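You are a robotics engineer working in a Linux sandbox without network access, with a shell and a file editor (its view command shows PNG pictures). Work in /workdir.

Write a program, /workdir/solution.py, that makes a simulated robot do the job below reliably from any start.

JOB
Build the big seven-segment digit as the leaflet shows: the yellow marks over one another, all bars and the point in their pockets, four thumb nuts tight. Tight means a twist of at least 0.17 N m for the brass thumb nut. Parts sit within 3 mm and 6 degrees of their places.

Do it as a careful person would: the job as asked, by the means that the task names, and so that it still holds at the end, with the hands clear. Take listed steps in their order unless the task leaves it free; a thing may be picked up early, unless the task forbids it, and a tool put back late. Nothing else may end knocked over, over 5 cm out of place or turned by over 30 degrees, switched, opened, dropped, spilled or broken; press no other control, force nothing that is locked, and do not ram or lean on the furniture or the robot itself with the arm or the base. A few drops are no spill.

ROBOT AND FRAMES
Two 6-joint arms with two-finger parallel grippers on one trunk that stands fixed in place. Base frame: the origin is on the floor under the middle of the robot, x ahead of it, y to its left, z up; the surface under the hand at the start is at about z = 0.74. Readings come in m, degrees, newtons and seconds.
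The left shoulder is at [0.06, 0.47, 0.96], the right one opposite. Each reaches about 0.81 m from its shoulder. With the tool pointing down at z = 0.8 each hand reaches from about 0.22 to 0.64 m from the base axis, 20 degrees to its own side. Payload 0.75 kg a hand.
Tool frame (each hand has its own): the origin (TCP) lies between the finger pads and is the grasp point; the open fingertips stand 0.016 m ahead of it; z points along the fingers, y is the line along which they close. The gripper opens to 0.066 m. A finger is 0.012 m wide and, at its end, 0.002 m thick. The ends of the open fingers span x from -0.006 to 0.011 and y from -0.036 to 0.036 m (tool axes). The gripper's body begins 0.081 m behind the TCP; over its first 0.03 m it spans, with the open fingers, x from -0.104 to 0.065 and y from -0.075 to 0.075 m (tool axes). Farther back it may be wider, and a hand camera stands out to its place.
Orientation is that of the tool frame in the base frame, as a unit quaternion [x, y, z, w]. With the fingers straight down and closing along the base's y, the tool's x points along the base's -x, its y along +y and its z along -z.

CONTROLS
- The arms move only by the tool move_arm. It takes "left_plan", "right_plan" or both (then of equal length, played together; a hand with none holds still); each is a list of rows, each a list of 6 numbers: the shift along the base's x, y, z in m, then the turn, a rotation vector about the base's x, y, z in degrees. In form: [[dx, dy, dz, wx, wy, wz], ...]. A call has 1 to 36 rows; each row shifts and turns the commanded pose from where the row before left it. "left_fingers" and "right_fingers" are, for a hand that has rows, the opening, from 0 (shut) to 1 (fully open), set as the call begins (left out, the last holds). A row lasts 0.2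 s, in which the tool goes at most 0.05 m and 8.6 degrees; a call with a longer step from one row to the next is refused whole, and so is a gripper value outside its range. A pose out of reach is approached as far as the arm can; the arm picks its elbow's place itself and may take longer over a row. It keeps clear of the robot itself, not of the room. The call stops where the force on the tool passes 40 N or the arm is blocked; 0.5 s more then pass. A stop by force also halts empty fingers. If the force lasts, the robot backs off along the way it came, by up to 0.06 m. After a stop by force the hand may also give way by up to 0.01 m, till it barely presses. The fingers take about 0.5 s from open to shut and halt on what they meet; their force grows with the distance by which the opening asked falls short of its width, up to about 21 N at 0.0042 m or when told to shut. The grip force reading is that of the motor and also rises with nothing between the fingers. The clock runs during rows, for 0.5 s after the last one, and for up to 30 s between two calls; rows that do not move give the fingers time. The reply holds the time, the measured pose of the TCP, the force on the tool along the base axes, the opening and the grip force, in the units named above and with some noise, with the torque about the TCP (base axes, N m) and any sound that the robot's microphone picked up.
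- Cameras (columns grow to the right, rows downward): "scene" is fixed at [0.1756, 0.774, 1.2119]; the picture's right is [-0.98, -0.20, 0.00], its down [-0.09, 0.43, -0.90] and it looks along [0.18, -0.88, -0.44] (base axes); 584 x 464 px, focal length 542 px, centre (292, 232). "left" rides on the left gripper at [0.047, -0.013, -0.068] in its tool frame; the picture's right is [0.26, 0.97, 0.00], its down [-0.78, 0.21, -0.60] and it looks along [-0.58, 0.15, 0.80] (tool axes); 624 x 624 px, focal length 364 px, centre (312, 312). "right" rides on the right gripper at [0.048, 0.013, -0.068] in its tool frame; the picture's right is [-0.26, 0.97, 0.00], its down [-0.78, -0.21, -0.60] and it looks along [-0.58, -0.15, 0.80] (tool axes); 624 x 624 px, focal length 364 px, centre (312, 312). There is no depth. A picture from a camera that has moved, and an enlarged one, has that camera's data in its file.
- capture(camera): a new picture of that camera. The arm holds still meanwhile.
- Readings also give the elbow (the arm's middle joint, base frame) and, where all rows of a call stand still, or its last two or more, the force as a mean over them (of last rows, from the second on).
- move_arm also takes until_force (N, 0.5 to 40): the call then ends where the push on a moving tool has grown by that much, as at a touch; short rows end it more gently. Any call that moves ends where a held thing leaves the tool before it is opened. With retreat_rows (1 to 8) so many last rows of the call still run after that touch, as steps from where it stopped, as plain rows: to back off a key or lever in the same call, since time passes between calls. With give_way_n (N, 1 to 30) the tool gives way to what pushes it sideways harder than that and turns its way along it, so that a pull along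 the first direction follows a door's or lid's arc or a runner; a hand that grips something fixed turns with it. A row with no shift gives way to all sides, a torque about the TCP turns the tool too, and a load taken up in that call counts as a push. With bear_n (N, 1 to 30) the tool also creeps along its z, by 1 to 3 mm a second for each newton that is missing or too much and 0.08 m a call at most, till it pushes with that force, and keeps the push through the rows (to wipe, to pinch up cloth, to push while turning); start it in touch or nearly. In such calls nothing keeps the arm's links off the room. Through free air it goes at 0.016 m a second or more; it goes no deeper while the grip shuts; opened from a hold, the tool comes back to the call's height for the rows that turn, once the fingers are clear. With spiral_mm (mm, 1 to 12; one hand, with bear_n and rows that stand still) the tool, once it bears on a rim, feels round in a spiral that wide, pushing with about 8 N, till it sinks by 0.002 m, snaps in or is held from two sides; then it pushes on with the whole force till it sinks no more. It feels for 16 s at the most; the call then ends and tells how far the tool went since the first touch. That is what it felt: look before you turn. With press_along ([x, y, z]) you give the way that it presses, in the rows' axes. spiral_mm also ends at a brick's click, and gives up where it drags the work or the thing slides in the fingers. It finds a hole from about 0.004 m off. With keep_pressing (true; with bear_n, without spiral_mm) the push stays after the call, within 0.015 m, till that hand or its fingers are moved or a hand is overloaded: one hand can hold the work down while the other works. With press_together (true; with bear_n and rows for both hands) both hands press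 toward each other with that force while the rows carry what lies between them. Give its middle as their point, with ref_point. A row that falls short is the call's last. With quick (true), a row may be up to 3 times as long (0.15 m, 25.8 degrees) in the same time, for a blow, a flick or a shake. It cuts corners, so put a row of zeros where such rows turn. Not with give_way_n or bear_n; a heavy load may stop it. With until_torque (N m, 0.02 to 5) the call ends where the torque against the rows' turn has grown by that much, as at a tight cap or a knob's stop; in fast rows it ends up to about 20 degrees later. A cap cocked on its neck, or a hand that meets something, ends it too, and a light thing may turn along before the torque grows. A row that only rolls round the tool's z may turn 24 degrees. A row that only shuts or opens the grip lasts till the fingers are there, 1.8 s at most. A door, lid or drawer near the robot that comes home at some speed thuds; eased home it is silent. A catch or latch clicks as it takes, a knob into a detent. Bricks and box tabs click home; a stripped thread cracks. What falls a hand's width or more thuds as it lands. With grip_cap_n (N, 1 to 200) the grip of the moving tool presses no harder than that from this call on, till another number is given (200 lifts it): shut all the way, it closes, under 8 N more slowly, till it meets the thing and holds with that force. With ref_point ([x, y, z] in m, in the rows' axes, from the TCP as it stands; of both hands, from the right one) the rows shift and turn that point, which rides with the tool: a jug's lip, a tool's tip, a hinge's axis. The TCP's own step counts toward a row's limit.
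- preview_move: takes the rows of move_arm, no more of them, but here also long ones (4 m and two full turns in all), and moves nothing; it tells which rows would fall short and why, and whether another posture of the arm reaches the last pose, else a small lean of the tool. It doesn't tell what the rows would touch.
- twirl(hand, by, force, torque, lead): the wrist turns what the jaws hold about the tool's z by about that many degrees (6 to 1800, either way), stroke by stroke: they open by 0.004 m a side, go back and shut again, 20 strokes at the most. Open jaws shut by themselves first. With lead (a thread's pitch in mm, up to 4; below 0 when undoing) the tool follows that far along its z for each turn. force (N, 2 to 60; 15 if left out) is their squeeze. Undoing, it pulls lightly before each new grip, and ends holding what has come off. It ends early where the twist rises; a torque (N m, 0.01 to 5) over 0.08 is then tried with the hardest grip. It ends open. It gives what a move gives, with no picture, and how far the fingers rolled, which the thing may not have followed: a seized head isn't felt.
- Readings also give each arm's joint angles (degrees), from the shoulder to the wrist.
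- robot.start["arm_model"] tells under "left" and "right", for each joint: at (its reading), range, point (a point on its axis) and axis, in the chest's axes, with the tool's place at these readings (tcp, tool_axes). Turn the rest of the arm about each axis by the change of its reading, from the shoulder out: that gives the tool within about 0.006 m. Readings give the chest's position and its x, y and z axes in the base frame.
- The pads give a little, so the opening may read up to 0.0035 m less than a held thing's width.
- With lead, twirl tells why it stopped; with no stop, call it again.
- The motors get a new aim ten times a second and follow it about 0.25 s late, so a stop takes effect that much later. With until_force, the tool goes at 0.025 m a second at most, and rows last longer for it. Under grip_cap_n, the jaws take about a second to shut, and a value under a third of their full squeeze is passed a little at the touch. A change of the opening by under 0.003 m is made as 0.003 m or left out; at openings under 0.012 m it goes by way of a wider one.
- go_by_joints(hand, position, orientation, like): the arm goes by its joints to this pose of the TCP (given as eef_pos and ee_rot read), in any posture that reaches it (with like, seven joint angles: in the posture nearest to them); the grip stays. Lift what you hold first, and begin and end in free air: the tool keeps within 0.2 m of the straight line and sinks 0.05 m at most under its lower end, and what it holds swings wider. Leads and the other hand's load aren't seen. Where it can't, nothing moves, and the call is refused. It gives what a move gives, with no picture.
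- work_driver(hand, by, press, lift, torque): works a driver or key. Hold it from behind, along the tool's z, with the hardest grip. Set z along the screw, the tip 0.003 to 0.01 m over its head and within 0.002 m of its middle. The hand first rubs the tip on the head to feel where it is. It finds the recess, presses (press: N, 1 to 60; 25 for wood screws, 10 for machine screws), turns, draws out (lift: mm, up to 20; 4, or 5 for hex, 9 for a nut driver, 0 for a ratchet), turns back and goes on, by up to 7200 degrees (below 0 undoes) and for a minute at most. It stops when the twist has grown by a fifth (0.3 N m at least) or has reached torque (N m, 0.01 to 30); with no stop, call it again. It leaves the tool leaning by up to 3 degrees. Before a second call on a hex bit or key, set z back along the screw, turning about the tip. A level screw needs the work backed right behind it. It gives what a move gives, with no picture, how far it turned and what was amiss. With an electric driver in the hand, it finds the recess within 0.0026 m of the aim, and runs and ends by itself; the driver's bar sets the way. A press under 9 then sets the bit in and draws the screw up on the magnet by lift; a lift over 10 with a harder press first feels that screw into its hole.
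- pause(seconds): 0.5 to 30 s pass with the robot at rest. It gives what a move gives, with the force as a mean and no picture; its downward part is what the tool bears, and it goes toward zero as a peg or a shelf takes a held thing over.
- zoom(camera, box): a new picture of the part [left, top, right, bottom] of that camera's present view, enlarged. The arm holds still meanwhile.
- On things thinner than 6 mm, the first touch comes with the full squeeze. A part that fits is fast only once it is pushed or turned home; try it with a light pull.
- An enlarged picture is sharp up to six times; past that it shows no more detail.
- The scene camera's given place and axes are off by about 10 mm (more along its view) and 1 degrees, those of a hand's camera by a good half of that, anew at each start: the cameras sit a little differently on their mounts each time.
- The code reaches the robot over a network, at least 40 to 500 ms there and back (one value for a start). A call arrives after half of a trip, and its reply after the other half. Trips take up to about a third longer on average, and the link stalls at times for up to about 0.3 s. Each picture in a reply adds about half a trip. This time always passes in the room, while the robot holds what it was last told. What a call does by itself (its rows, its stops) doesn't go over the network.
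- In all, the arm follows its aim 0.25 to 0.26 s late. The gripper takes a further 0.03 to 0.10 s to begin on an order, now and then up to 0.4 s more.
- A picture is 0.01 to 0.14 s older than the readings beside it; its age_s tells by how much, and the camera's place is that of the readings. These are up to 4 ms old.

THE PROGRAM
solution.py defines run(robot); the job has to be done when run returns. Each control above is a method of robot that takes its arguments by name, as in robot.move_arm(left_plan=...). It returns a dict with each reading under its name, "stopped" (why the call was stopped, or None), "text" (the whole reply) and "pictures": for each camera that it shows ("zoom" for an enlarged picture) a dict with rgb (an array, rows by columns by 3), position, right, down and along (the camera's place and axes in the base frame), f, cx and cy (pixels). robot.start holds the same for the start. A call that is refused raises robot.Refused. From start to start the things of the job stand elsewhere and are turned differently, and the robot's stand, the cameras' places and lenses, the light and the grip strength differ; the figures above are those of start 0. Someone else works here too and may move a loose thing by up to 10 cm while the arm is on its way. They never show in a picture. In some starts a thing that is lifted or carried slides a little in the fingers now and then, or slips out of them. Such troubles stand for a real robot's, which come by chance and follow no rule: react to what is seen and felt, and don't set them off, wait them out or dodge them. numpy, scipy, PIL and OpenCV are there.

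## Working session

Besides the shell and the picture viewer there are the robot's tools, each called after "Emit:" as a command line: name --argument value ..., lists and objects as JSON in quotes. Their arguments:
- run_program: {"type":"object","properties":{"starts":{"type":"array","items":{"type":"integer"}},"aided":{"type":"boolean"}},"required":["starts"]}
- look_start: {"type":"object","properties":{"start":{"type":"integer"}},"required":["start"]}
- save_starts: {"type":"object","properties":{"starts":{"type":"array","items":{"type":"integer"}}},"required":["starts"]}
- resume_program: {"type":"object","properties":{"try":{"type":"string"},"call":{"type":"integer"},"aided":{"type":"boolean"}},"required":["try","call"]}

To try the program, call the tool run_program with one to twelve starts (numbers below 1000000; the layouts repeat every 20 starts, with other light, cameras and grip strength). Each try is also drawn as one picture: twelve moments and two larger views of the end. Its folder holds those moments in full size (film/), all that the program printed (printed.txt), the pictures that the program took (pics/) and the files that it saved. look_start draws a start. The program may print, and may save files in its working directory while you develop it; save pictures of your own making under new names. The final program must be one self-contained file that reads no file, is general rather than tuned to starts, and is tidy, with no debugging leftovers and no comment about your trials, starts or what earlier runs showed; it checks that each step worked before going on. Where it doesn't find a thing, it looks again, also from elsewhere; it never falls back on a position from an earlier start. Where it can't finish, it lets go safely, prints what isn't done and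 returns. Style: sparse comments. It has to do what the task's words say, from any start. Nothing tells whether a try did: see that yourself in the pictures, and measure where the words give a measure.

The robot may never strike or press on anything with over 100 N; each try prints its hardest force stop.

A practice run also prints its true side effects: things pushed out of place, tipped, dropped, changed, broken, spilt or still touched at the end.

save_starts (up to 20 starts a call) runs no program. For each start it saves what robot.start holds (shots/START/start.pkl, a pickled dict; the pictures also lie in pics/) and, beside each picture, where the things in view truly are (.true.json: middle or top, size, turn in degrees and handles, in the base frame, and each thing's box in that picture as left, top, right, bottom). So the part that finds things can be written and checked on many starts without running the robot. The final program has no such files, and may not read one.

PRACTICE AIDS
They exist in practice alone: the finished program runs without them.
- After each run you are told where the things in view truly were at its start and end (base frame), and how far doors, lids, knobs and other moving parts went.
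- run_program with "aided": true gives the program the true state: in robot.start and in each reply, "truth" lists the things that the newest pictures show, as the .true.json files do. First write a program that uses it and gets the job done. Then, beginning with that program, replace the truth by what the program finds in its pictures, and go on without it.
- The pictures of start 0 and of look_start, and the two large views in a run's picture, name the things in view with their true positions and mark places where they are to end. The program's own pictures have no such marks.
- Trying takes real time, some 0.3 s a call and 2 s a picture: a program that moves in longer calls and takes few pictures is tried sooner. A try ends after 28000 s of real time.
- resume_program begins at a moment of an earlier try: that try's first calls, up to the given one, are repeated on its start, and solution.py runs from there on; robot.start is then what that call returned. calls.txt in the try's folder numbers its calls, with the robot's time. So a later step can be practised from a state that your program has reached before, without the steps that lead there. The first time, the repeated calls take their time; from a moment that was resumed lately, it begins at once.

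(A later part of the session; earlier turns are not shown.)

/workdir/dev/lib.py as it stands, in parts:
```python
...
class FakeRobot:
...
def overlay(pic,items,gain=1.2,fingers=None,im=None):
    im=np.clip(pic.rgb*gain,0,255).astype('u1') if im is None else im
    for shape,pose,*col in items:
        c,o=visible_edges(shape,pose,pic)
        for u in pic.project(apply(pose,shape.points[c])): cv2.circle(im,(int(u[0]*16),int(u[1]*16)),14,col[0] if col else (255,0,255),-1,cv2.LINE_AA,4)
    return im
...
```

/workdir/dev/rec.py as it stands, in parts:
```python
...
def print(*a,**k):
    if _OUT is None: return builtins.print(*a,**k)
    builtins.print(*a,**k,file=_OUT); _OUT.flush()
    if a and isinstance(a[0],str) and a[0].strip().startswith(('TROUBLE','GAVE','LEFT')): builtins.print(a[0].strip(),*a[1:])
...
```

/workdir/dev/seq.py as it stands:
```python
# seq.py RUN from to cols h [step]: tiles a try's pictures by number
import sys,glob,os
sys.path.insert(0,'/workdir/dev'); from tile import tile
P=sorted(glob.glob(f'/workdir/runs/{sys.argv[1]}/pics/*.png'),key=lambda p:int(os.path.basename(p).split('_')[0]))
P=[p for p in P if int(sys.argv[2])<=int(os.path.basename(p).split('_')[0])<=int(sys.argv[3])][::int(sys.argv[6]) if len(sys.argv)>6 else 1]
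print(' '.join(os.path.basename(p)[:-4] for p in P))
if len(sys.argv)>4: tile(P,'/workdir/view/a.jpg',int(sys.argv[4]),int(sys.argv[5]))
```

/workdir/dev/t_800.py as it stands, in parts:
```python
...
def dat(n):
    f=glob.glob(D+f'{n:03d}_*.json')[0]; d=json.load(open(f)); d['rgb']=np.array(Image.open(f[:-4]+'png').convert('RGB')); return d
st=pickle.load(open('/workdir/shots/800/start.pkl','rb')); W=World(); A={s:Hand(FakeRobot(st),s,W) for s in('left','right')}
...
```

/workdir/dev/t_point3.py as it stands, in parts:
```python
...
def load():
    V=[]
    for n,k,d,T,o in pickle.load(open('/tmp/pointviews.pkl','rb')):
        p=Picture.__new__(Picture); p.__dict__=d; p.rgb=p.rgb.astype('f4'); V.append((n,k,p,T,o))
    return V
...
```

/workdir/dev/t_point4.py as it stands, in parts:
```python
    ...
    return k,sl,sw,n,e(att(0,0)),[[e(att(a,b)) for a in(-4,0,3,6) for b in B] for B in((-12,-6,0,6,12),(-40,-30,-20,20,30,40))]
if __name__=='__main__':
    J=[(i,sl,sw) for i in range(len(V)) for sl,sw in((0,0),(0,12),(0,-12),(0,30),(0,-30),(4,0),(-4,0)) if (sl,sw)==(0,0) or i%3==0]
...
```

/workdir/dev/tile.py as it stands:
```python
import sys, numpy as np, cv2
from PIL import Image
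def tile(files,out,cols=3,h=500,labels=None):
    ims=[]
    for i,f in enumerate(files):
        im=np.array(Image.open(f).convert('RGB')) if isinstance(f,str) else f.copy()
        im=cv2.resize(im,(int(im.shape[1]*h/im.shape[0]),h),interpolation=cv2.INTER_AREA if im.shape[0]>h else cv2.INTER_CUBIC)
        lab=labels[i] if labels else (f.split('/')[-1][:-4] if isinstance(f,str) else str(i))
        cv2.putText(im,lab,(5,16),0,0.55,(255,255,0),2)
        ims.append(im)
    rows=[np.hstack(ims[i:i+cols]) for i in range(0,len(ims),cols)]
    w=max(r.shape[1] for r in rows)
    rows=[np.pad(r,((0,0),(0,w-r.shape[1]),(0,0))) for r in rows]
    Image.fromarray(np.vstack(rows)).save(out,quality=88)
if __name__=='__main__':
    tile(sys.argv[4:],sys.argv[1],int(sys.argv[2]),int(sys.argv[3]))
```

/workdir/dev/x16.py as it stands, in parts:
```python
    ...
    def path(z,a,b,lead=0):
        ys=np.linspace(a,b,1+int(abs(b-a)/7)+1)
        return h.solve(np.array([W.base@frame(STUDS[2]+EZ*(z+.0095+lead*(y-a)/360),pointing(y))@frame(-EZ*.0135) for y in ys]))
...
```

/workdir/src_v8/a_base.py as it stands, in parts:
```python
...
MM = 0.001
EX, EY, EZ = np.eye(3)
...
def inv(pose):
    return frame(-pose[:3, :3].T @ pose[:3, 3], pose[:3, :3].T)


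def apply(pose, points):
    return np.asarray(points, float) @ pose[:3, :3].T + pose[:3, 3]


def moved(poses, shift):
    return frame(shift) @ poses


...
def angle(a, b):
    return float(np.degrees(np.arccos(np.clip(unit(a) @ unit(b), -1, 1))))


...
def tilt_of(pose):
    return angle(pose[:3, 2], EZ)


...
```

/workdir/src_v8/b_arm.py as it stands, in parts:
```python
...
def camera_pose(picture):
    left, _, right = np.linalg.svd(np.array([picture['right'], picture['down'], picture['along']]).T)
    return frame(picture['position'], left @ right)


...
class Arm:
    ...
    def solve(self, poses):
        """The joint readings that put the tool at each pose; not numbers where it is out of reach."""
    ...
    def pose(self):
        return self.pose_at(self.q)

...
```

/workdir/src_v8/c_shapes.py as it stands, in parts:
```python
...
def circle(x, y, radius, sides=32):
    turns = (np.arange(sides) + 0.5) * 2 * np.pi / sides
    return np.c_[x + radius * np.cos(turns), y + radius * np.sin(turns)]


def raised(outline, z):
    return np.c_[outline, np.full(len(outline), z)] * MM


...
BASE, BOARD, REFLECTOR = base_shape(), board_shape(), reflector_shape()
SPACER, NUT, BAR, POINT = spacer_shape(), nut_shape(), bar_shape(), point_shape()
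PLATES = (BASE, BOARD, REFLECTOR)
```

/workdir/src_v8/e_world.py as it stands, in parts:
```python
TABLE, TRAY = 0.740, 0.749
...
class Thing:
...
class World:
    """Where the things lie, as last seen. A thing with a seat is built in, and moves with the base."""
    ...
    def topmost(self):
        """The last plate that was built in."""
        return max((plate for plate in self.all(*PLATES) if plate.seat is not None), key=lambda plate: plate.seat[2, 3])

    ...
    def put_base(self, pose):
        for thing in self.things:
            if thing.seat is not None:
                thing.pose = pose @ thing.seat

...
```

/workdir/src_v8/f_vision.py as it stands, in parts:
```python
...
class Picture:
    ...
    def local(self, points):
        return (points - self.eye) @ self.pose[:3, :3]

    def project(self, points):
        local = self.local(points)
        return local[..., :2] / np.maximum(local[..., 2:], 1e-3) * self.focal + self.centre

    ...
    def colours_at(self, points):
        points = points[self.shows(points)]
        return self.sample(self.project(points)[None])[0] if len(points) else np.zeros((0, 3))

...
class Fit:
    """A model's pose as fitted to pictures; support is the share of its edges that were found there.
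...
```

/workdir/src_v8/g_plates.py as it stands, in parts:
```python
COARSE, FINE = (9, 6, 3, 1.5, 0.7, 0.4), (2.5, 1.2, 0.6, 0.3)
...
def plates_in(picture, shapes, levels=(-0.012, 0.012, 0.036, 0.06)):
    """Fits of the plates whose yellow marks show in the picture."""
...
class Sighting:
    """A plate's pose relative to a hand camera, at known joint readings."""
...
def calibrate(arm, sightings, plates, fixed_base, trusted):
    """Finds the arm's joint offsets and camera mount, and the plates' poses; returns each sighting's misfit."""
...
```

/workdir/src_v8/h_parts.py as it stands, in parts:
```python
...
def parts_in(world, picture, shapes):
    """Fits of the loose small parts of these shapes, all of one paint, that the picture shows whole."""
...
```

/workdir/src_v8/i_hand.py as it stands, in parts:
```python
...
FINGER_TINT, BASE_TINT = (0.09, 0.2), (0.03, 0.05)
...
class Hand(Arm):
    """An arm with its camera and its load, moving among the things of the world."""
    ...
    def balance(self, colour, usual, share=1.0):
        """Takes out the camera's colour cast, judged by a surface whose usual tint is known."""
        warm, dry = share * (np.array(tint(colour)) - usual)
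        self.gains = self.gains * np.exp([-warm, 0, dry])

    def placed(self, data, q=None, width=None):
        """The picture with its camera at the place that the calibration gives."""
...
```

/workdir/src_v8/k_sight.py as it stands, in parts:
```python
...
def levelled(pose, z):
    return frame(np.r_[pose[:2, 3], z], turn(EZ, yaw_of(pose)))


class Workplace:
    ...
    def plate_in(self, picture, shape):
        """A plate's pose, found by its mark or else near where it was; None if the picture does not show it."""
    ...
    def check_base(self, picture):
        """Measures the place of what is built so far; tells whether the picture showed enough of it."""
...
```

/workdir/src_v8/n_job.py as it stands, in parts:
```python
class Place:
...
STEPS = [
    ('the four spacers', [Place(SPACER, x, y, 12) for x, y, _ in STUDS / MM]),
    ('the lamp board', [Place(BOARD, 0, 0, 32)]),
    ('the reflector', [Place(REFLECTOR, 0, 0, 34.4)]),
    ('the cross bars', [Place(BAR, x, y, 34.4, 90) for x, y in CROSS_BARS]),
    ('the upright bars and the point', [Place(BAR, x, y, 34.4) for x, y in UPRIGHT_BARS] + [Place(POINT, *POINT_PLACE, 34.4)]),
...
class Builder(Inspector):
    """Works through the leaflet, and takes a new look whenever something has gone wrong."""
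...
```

View /workdir/view/a.jpg

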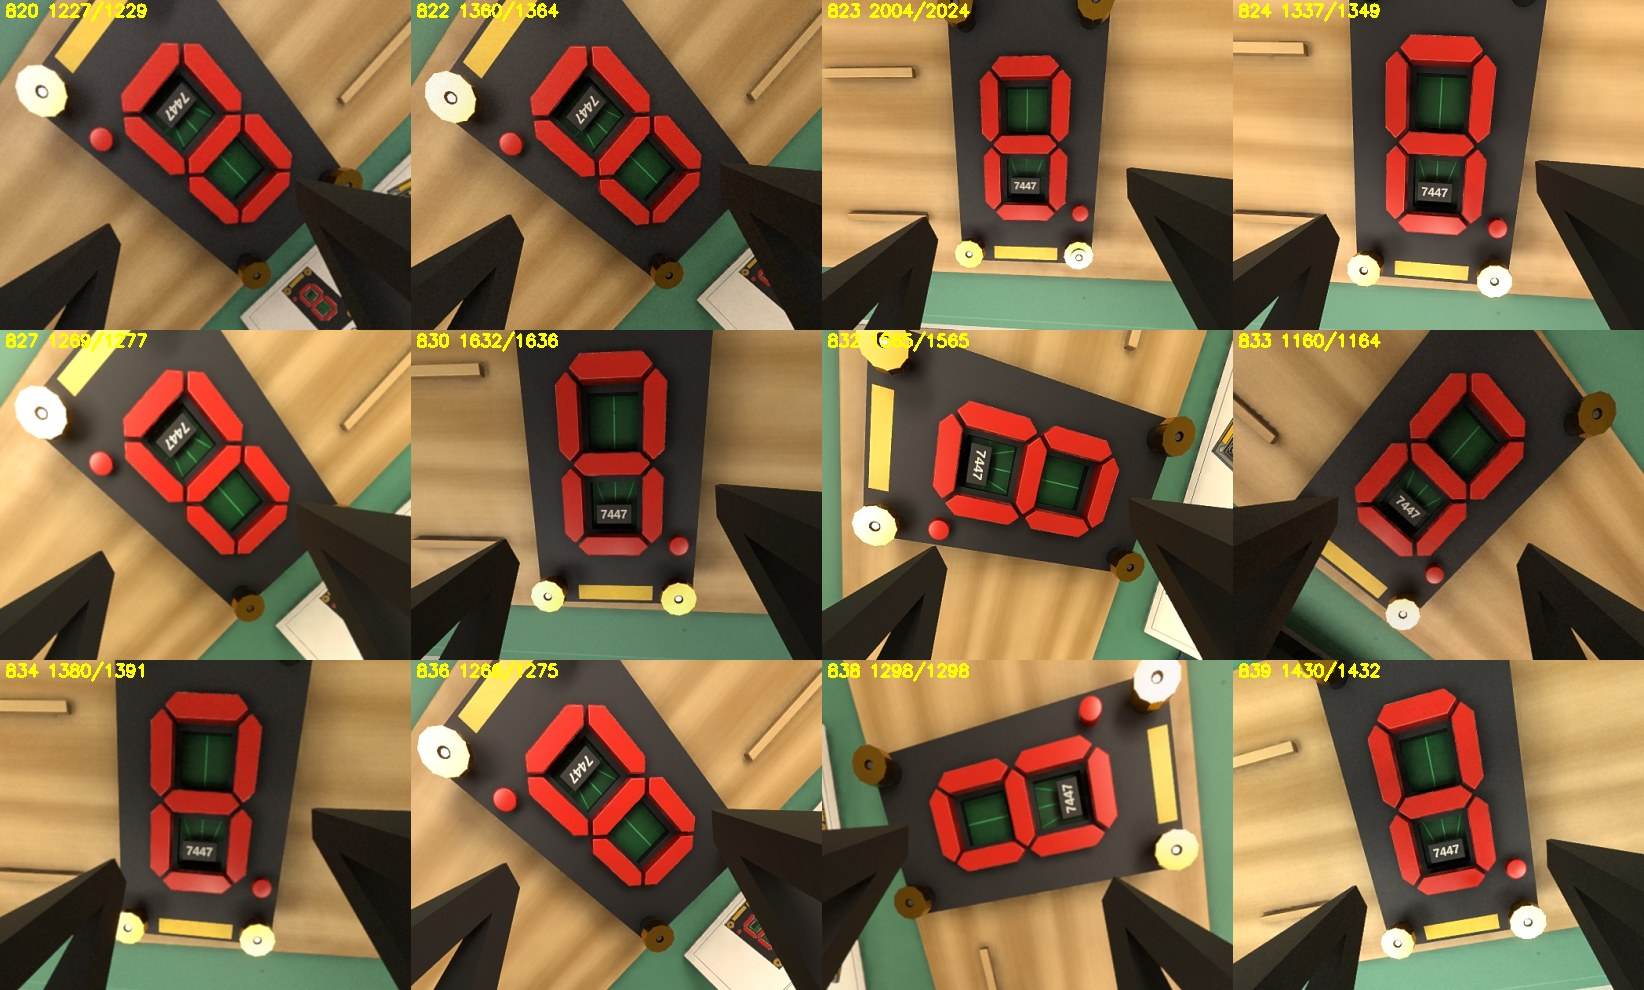

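```bash
cd /workdir/dev; python3 seq.py 050_start823 1307 1408 4 420; sed -n 1255,1300p ../runs/050_start823/calls.txt | tr '\n' ';'
```

```text
1307_left 1312_left 1315_zoom 1318_zoom 1338_right 1340_right 1342_right 1347_left 1349_zoom 1352_zoom 1367_left 1377_left 1380_left 1387_right 1408_right
1255 2458.3 s move_arm;1256 2459.3 s move_arm;1257 2460.3 s move_arm;1258 2461.3 s move_arm;1259 2462.4 s move_arm;1260 2463.4 s move_arm;1261 2465.6 s move_arm;1262 2468.9 s move_arm;1263 2470.1 s move_arm;1264 2470.9 s go_by_joints;1265 2471.7 s go_by_joints;1266 2472.7 s move_arm;1267 2480.6 s move_arm;1268 2482.4 s move_arm;1269 2490.2 s move_arm;1270 2493.3 s move_arm;1271 2493.4 s capture;1272 2495.4 s move_arm;1273 2495.5 s capture;1274 2498.6 s move_arm;1275 2498.7 s capture;1276 2499.9 s move_arm;1277 2507.8 s move_arm;1278 2510.2 s move_arm;1279 2517.0 s move_arm;1280 2517.2 s capture;1281 2519.5 s move_arm;1282 2519.6 s zoom;1283 2525.8 s move_arm;1284 2526.7 s go_by_joints;1285 2526.8 s zoom;1286 2527.9 s move_arm;1287 2529.1 s move_arm;1288 2530.3 s move_arm;1289 2531.5 s move_arm;1290 2532.5 s move_arm;1291 2533.5 s move_arm;1292 2534.5 s move_arm;1293 2535.5 s move_arm;1294 2536.5 s move_arm;1295 2537.5 s move_arm;1296 2539.7 s move_arm;1297 2547.6 s move_arm;1298 2552.0 s move_arm;1299 2552.2 s capture;1300 2554.3 s move_arm;
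```

View /workdir/view/a.jpg

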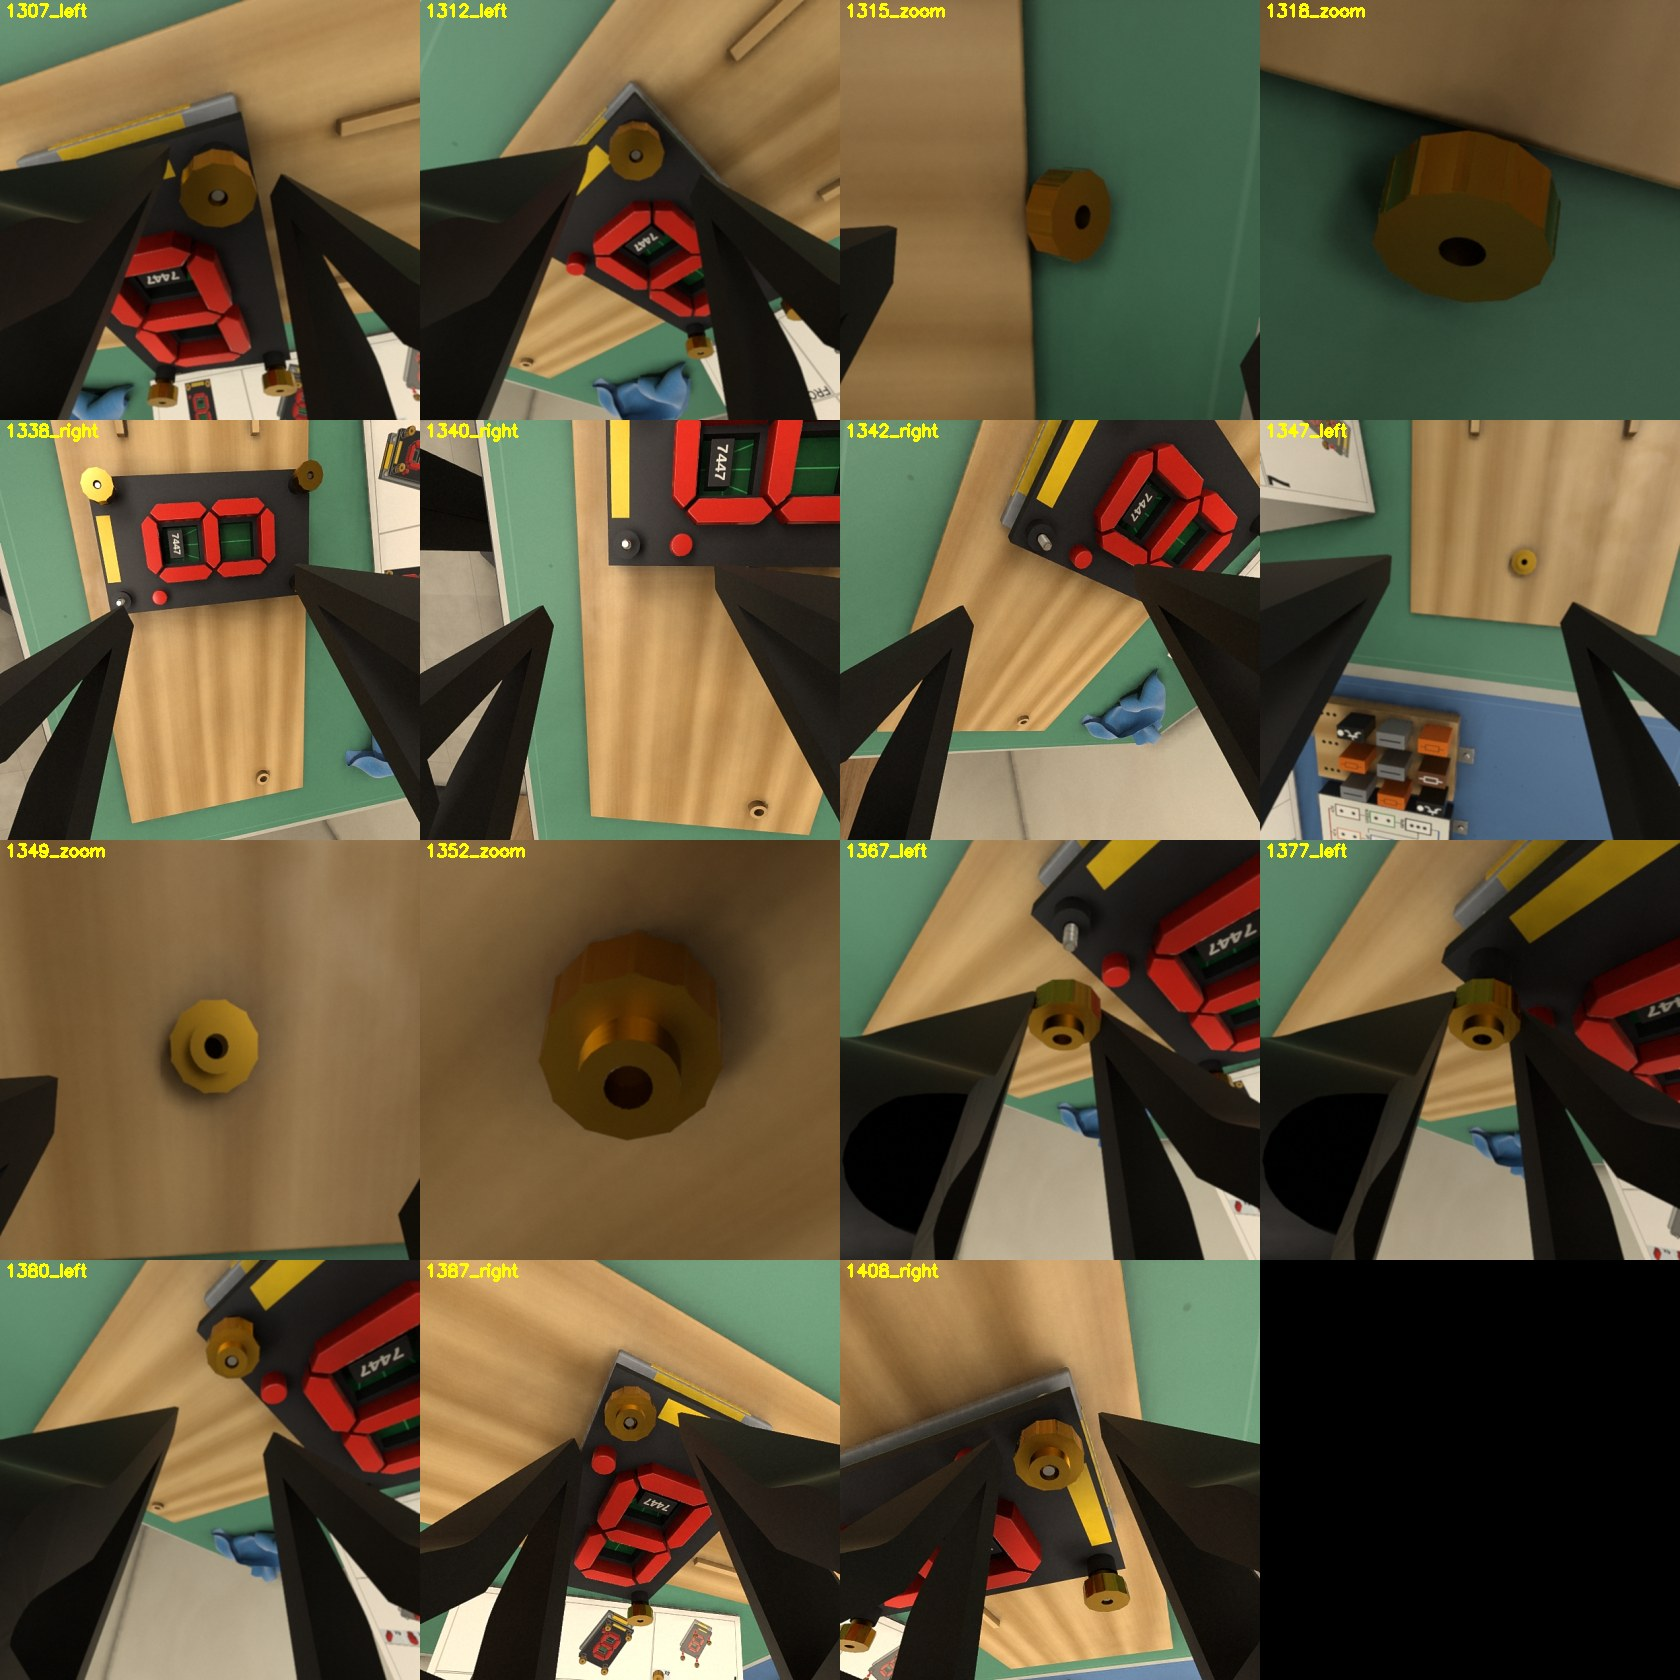

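```bash
cd /workdir/dev
ls ../shots | tr '\n' ' '; python3 seq.py 050_start823 0 110; ls ../runs/050_start823/pics | grep '^000'; cat ../runs/050_start823/pics/000_left.json
```

```text
0 1 10 11 12 13 14 15 16 17 18 19 2 3 303 4 401 402 403 404 405 406 407 408 409 410 411 412 413 414 415 416 417 418 419 420 421 422 423 424 425 426 427 428 429 430 431 432 433 434 435 436 437 438 439 440 441 442 443 444 445 446 447 448 449 450 451 452 453 454 455 456 457 458 459 5 6 7 755 8 800 9 000_scene 000_left 000_right 009_left 012_left 014_left 017_left 020_left 023_left 026_left 029_left 032_left 035_left 037_left 044_right 047_right 050_right 053_right 055_right 059_right 062_right 064_right 067_right 069_right 072_right 076_zoom 080_zoom 094_left
000_left.json
000_left.png
000_right.json
000_right.png
000_scene.json
000_scene.png
{"position": [0.281, 0.1203, 1.0727], "right": [-0.2531, 0.9672, 0.0209], "down": [0.7848, 0.1926, 0.5891], "along": [0.5657, 0.1655, -0.8078], "f": 364.5, "cx": 312.0, "cy": 312.0, "age_s": 0.041}
```

Emit:
save_starts --starts '[823]'

```text
shots/823: start.pkl, pics/000_scene.true.json, pics/000_right.true.json, pics/000_left.true.json
```

```bash
cd /workdir/dev; cat > t_823.py <<'E'
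from lib import *
D='/workdir/runs/050_start823/pics/'
def dat(n):
    f=glob.glob(D+f'{n:03d}_*.json')[0]; d=json.load(open(f)); d['rgb']=np.array(Image.open(f[:-4]+'png').convert('RGB')); return d
st=pickle.load(open('/workdir/shots/823/start.pkl','rb')); W=World(); A={s:Hand(FakeRobot(st),s,W) for s in('left','right')}
def pic(a,n,w=.066):
    d=dat(n); q=a.solve(moved(camera_pose(d)@inv(a.nominal_mount),a.shift))+a.offset; a.q=q; a.width=w; return a.placed(d,q,w)
if not os.path.exists('/tmp/823.pkl'):
    plates={}
    for side,N in(('left',(9,12,14,17,20,23,26,29)),('right',(44,47,50,53,55,59,62,64))):
        a=A[side]; S=[]
        for n in N:
            p=pic(a,n)
            for sh,f in plates_in(p,PLATES).items(): S.append(Sighting(p,f)); plates.setdefault(sh,f.pose)
        calibrate(a,S,plates,side=='right',False)
        for reaches in(COARSE[1:],FINE):
            V=[pic(a,n) for n in N]
            S=[Sighting(p,f) for p in V for sh,g in plates.items() for f in [Fit(sh,[p],g,(5,5,5,1.5,1.5,1.5),reaches)] if f.support>.6 and f.matches>70]
            m=calibrate(a,S,plates,side=='right',True)
        face=apply(plates[BASE],raised(circle(0,0,35),12)); a.balance(np.median(np.concatenate([p.colours_at(face) for p in V]),axis=0),BASE_TINT)
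        print(side,len(m),np.median(m))
    pickle.dump(({s:(a.offset,a.mount,a.shift,a.gains) for s,a in A.items()},plates[BASE]),open('/tmp/823.pkl','wb'))
c,base=pickle.load(open('/tmp/823.pkl','rb'))
for s in c: A[s].offset,A[s].mount,A[s].shift,A[s].gains=c[s]
for _,ps in [(0,[Place(BASE,0,0,0)])]+STEPS[:5]:
    for pl in ps:
        t=Thing(pl.shape,base@pl.seat); t.seat=pl.seat; W.things.append(t)
job=Builder.__new__(Builder); job.world=W; job.hands=list(A.values()); job.setbacks=0
for pl in STEPS[5][1][:3]:
    t=Thing(NUT,None); t.seat=moved(pl.seat,-EZ*6*MM); t.pose=W.base@t.seat; t.tight=True; W.things.append(t)
p=pic(A['right'],1338); W.put_base(levelled(job.plate_in(p,REFLECTOR)@inv(W.topmost.seat),TRAY)); job.check_base(p); print()
if __name__=='__main__':
    _e=either_way_up; _f=fit_resting; last=[]; ims=[];labs=[]
    def fit_resting(*a,**k): r=_f(*a,**k); last.append(r); return r
    def either_way_up(w,pm,f):
        r=_e(w,pm,f); v=last[-1]; print('   up',round(tilt_of(f.pose)),round(f.support,2),round(f.matches),' rival',round(tilt_of(v.pose)),round(v.support,2),round(v.matches),'oblique',round(angle(pm.picture.eye-f.pose[:3,3],EZ)))
        for x in(f,v):
            im=overlay(pm.picture,[(NUT,x.pose)],1.3); u=pm.picture.project(apply(x.pose,NUT.middle)).astype(int); h=int(.02*pm.picture.focal/pm.picture.local(x.pose[:3,3])[2])
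            ims.append(cv2.resize(im[max(u[1]-h,0):u[1]+h,max(u[0]-h,0):u[0]+h],(400,400),interpolation=cv2.INTER_CUBIC)); labs.append(str(n))
        return r
    for n in(1315,1318,1347,1349,1352):
        print(n,[(round(tilt_of(f.pose)),round(float(f.support),2),round(float(f.matches))) for f in parts_in(W,pic(A['left'],n),(NUT,))])
    tile(ims,'/workdir/view/a.jpg',4,400,labs)
E
OMP_NUM_THREADS=1 python3 t_823.py
```

```text
left 19 1.268965142960159
right 20 1.0675607931783868
base s0.93 n233 [-0.0 0.0 0.2 -0.0 -0.0 0.0] 
1315 [(42, 0.88, 100)]
1318 [(42, 0.93, 103)]
1347 [(0, 0.82, 74)]
1349 [(180, 0.83, 90)]
1352 [(180, 0.75, 93)]Traceback (most recent call last):
  File "/workdir/dev/t_823.py", line 43, in <module>
    tile(ims,'/workdir/view/a.jpg',4,400,labs)
    ~~~~^^^^^^^^^^^^^^^^^^^^^^^^^^^^^^^^^^^^^^
  File "/workdir/dev/tile.py", line 12, in tile
    w=max(r.shape[1] for r in rows)
ValueError: max() iterable argument is empty
```

View /workdir/view/a.jpg

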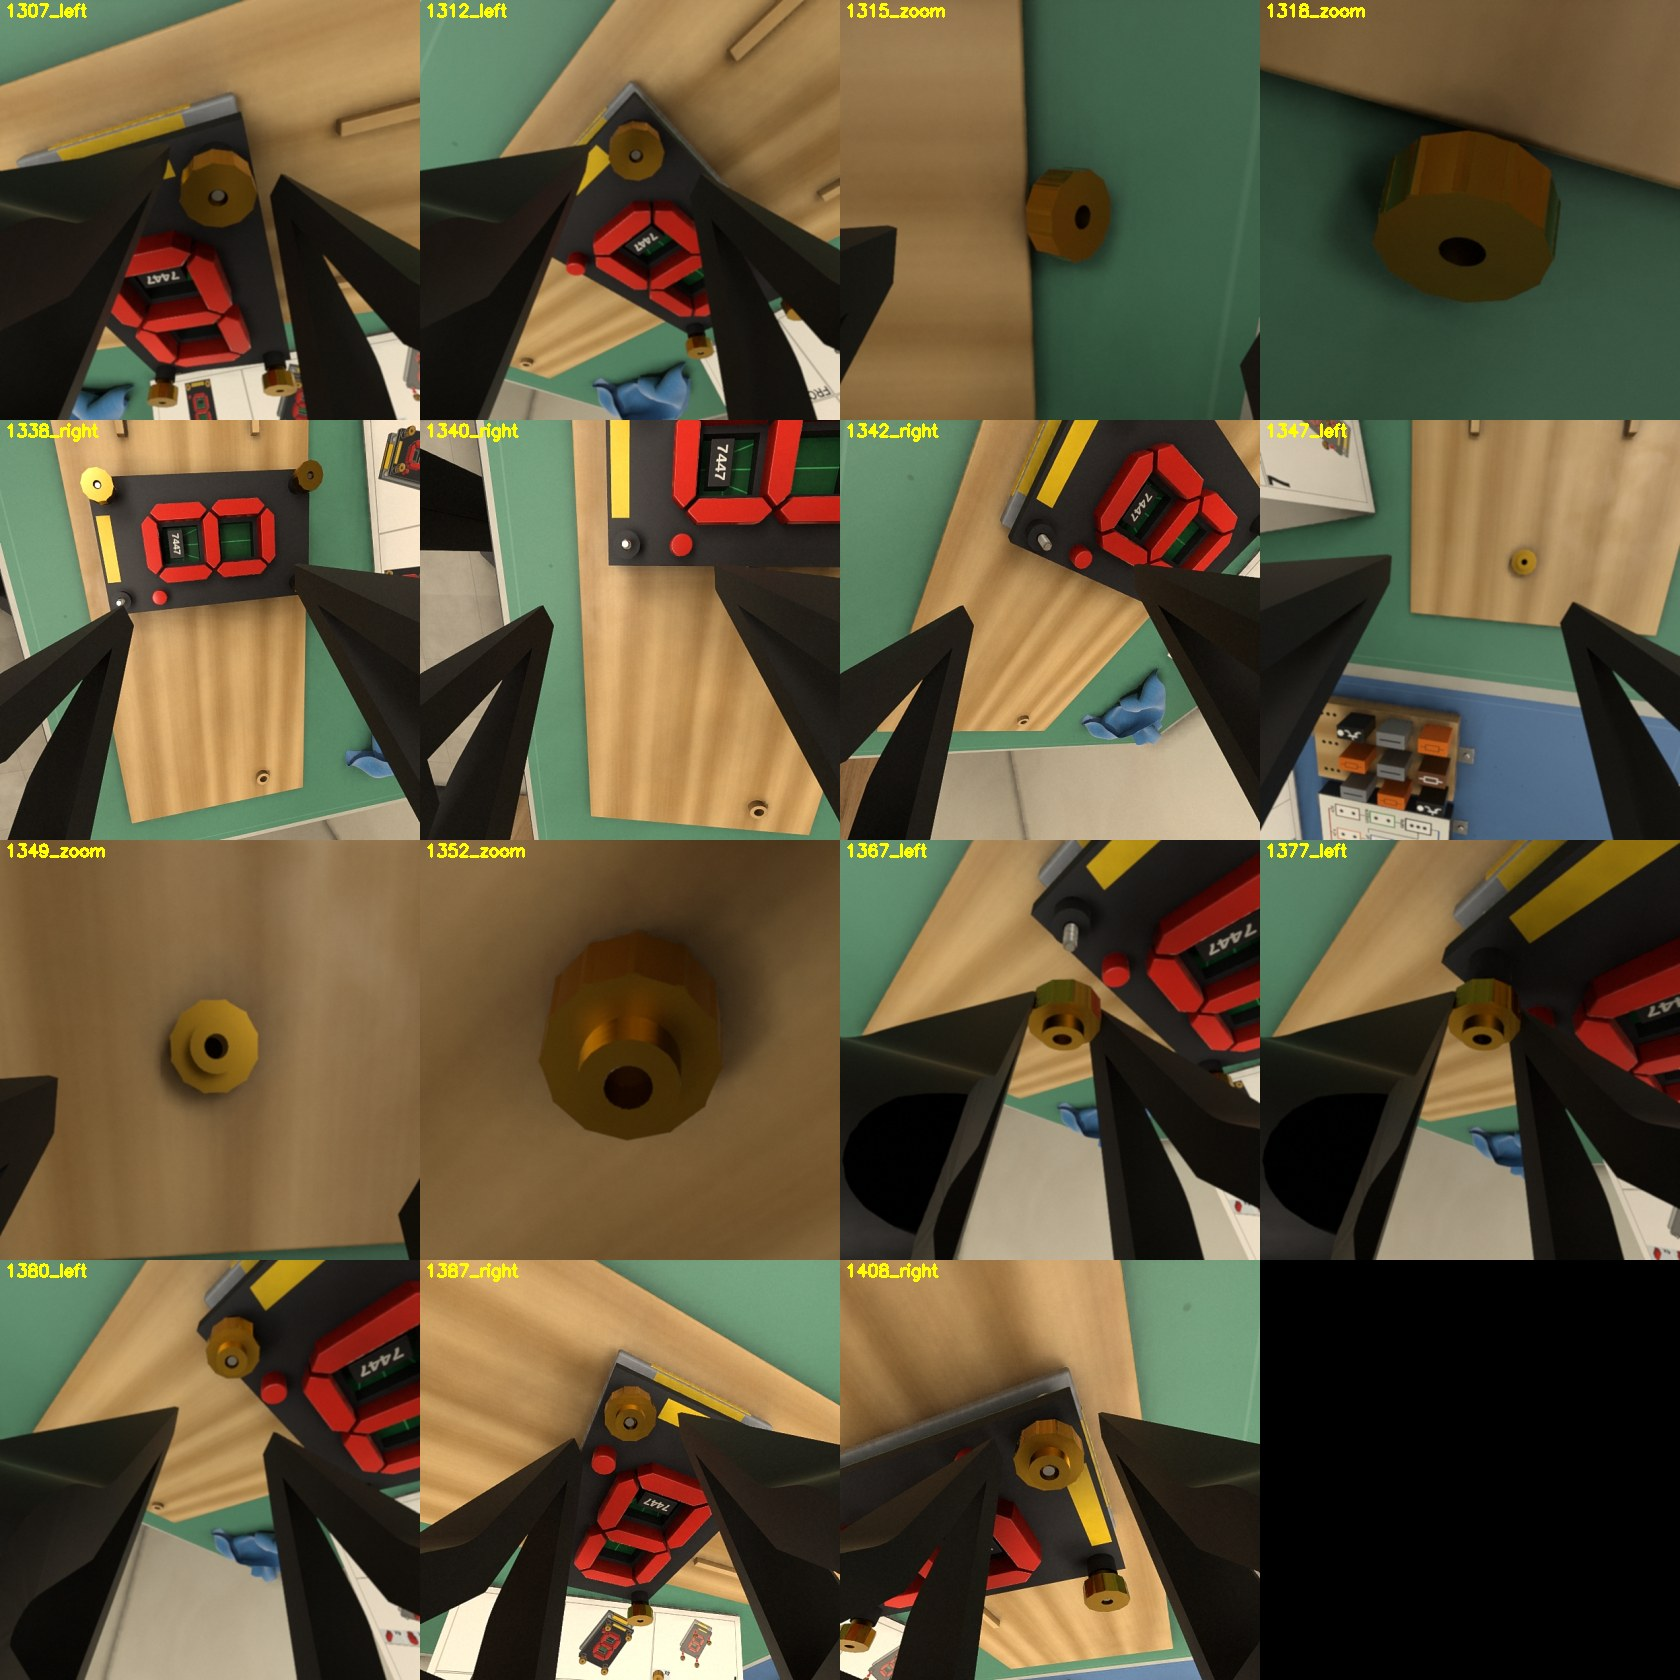

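```bash
cd /workdir/dev; cat > t_823b.py <<'E'
from t_823 import *
import lib
_e=lib.either_way_up; _f=lib.fit_resting; last=[]; ims=[];labs=[]; SHOW=[1]
def fr(*a,**k): r=_f(*a,**k); last.append(r); return r
def ew(w,pm,f):
    r=_e(w,pm,f); v=last[-1]; print('   up',round(tilt_of(f.pose)),round(f.support,2),round(f.matches),' rival',round(tilt_of(v.pose)),round(v.support,2),round(v.matches),'oblique',round(angle(pm.picture.eye-f.pose[:3,3],EZ)),end=' ')
    for x in(f,v)*SHOW[0]:
        im=overlay(pm.picture,[(NUT,x.pose)],1.3); u=pm.picture.project(apply(x.pose,NUT.middle)).astype(int); h=int(.02*pm.picture.focal/pm.picture.local(x.pose[:3,3])[2])
        ims.append(cv2.resize(im[max(u[1]-h,0):u[1]+h,max(u[0]-h,0):u[0]+h],(400,400),interpolation=cv2.INTER_CUBIC)); labs.append(str(n))
    return r
lib.fit_resting=fr; lib.either_way_up=ew
def show(F): return [(round(tilt_of(f.pose)),round(float(f.support),2),round(float(f.matches))) for f in F]
for n in(1347,1349,1352): print(n,show(parts_in(W,pic(A['left'],n),(NUT,))))
if ims: tile(ims,'/workdir/view/a.jpg',4,400,labs)
SHOW[0]=0; rng=np.random.default_rng(0); n=1349
for k in range(12):
    p=pic(A['left'],n); p.pose=moved(p.pose,rng.normal(size=3)*(.7,.7,1.2)*MM)
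    print(k,show(parts_in(W,p,(NUT,))))
E
OMP_NUM_THREADS=1 python3 t_823b.py; cmp ../runs/050_start823/solution.py ../solution_v8.py && echo run used v8
```

```text
base s0.93 n233 [-0.0 0.0 0.2 -0.0 -0.0 0.0] 
   up 0 0.82 74  rival 180 0.69 74 oblique 4 1347 [(0, 0.82, 74)]
   up 0 0.88 79  rival 180 0.83 90 oblique 5 1349 [(180, 0.83, 90)]
1352 [(180, 0.75, 93)]
   up 0 0.84 76  rival 180 0.83 90 oblique 5 0 [(180, 0.83, 90)]
   up 0 0.86 77  rival 180 0.83 90 oblique 5 1 [(180, 0.83, 90)]
2 [(180, 0.83, 90)]
   up 0 0.91 82  rival 180 0.83 90 oblique 5 3 [(0, 0.91, 82)]
4 [(180, 0.83, 90)]
5 [(180, 0.83, 90)]
6 [(180, 0.83, 90)]
   up 0 0.84 76  rival 180 0.83 90 oblique 5 7 [(180, 0.83, 90)]
8 [(180, 0.83, 90)]
   up 0 0.87 78  rival 180 0.83 90 oblique 5 9 [(180, 0.83, 90)]
10 [(180, 0.83, 90)]
   up 0 0.84 76  rival 180 0.83 90 oblique 5 11 [(180, 0.83, 90)]
run used v8
```

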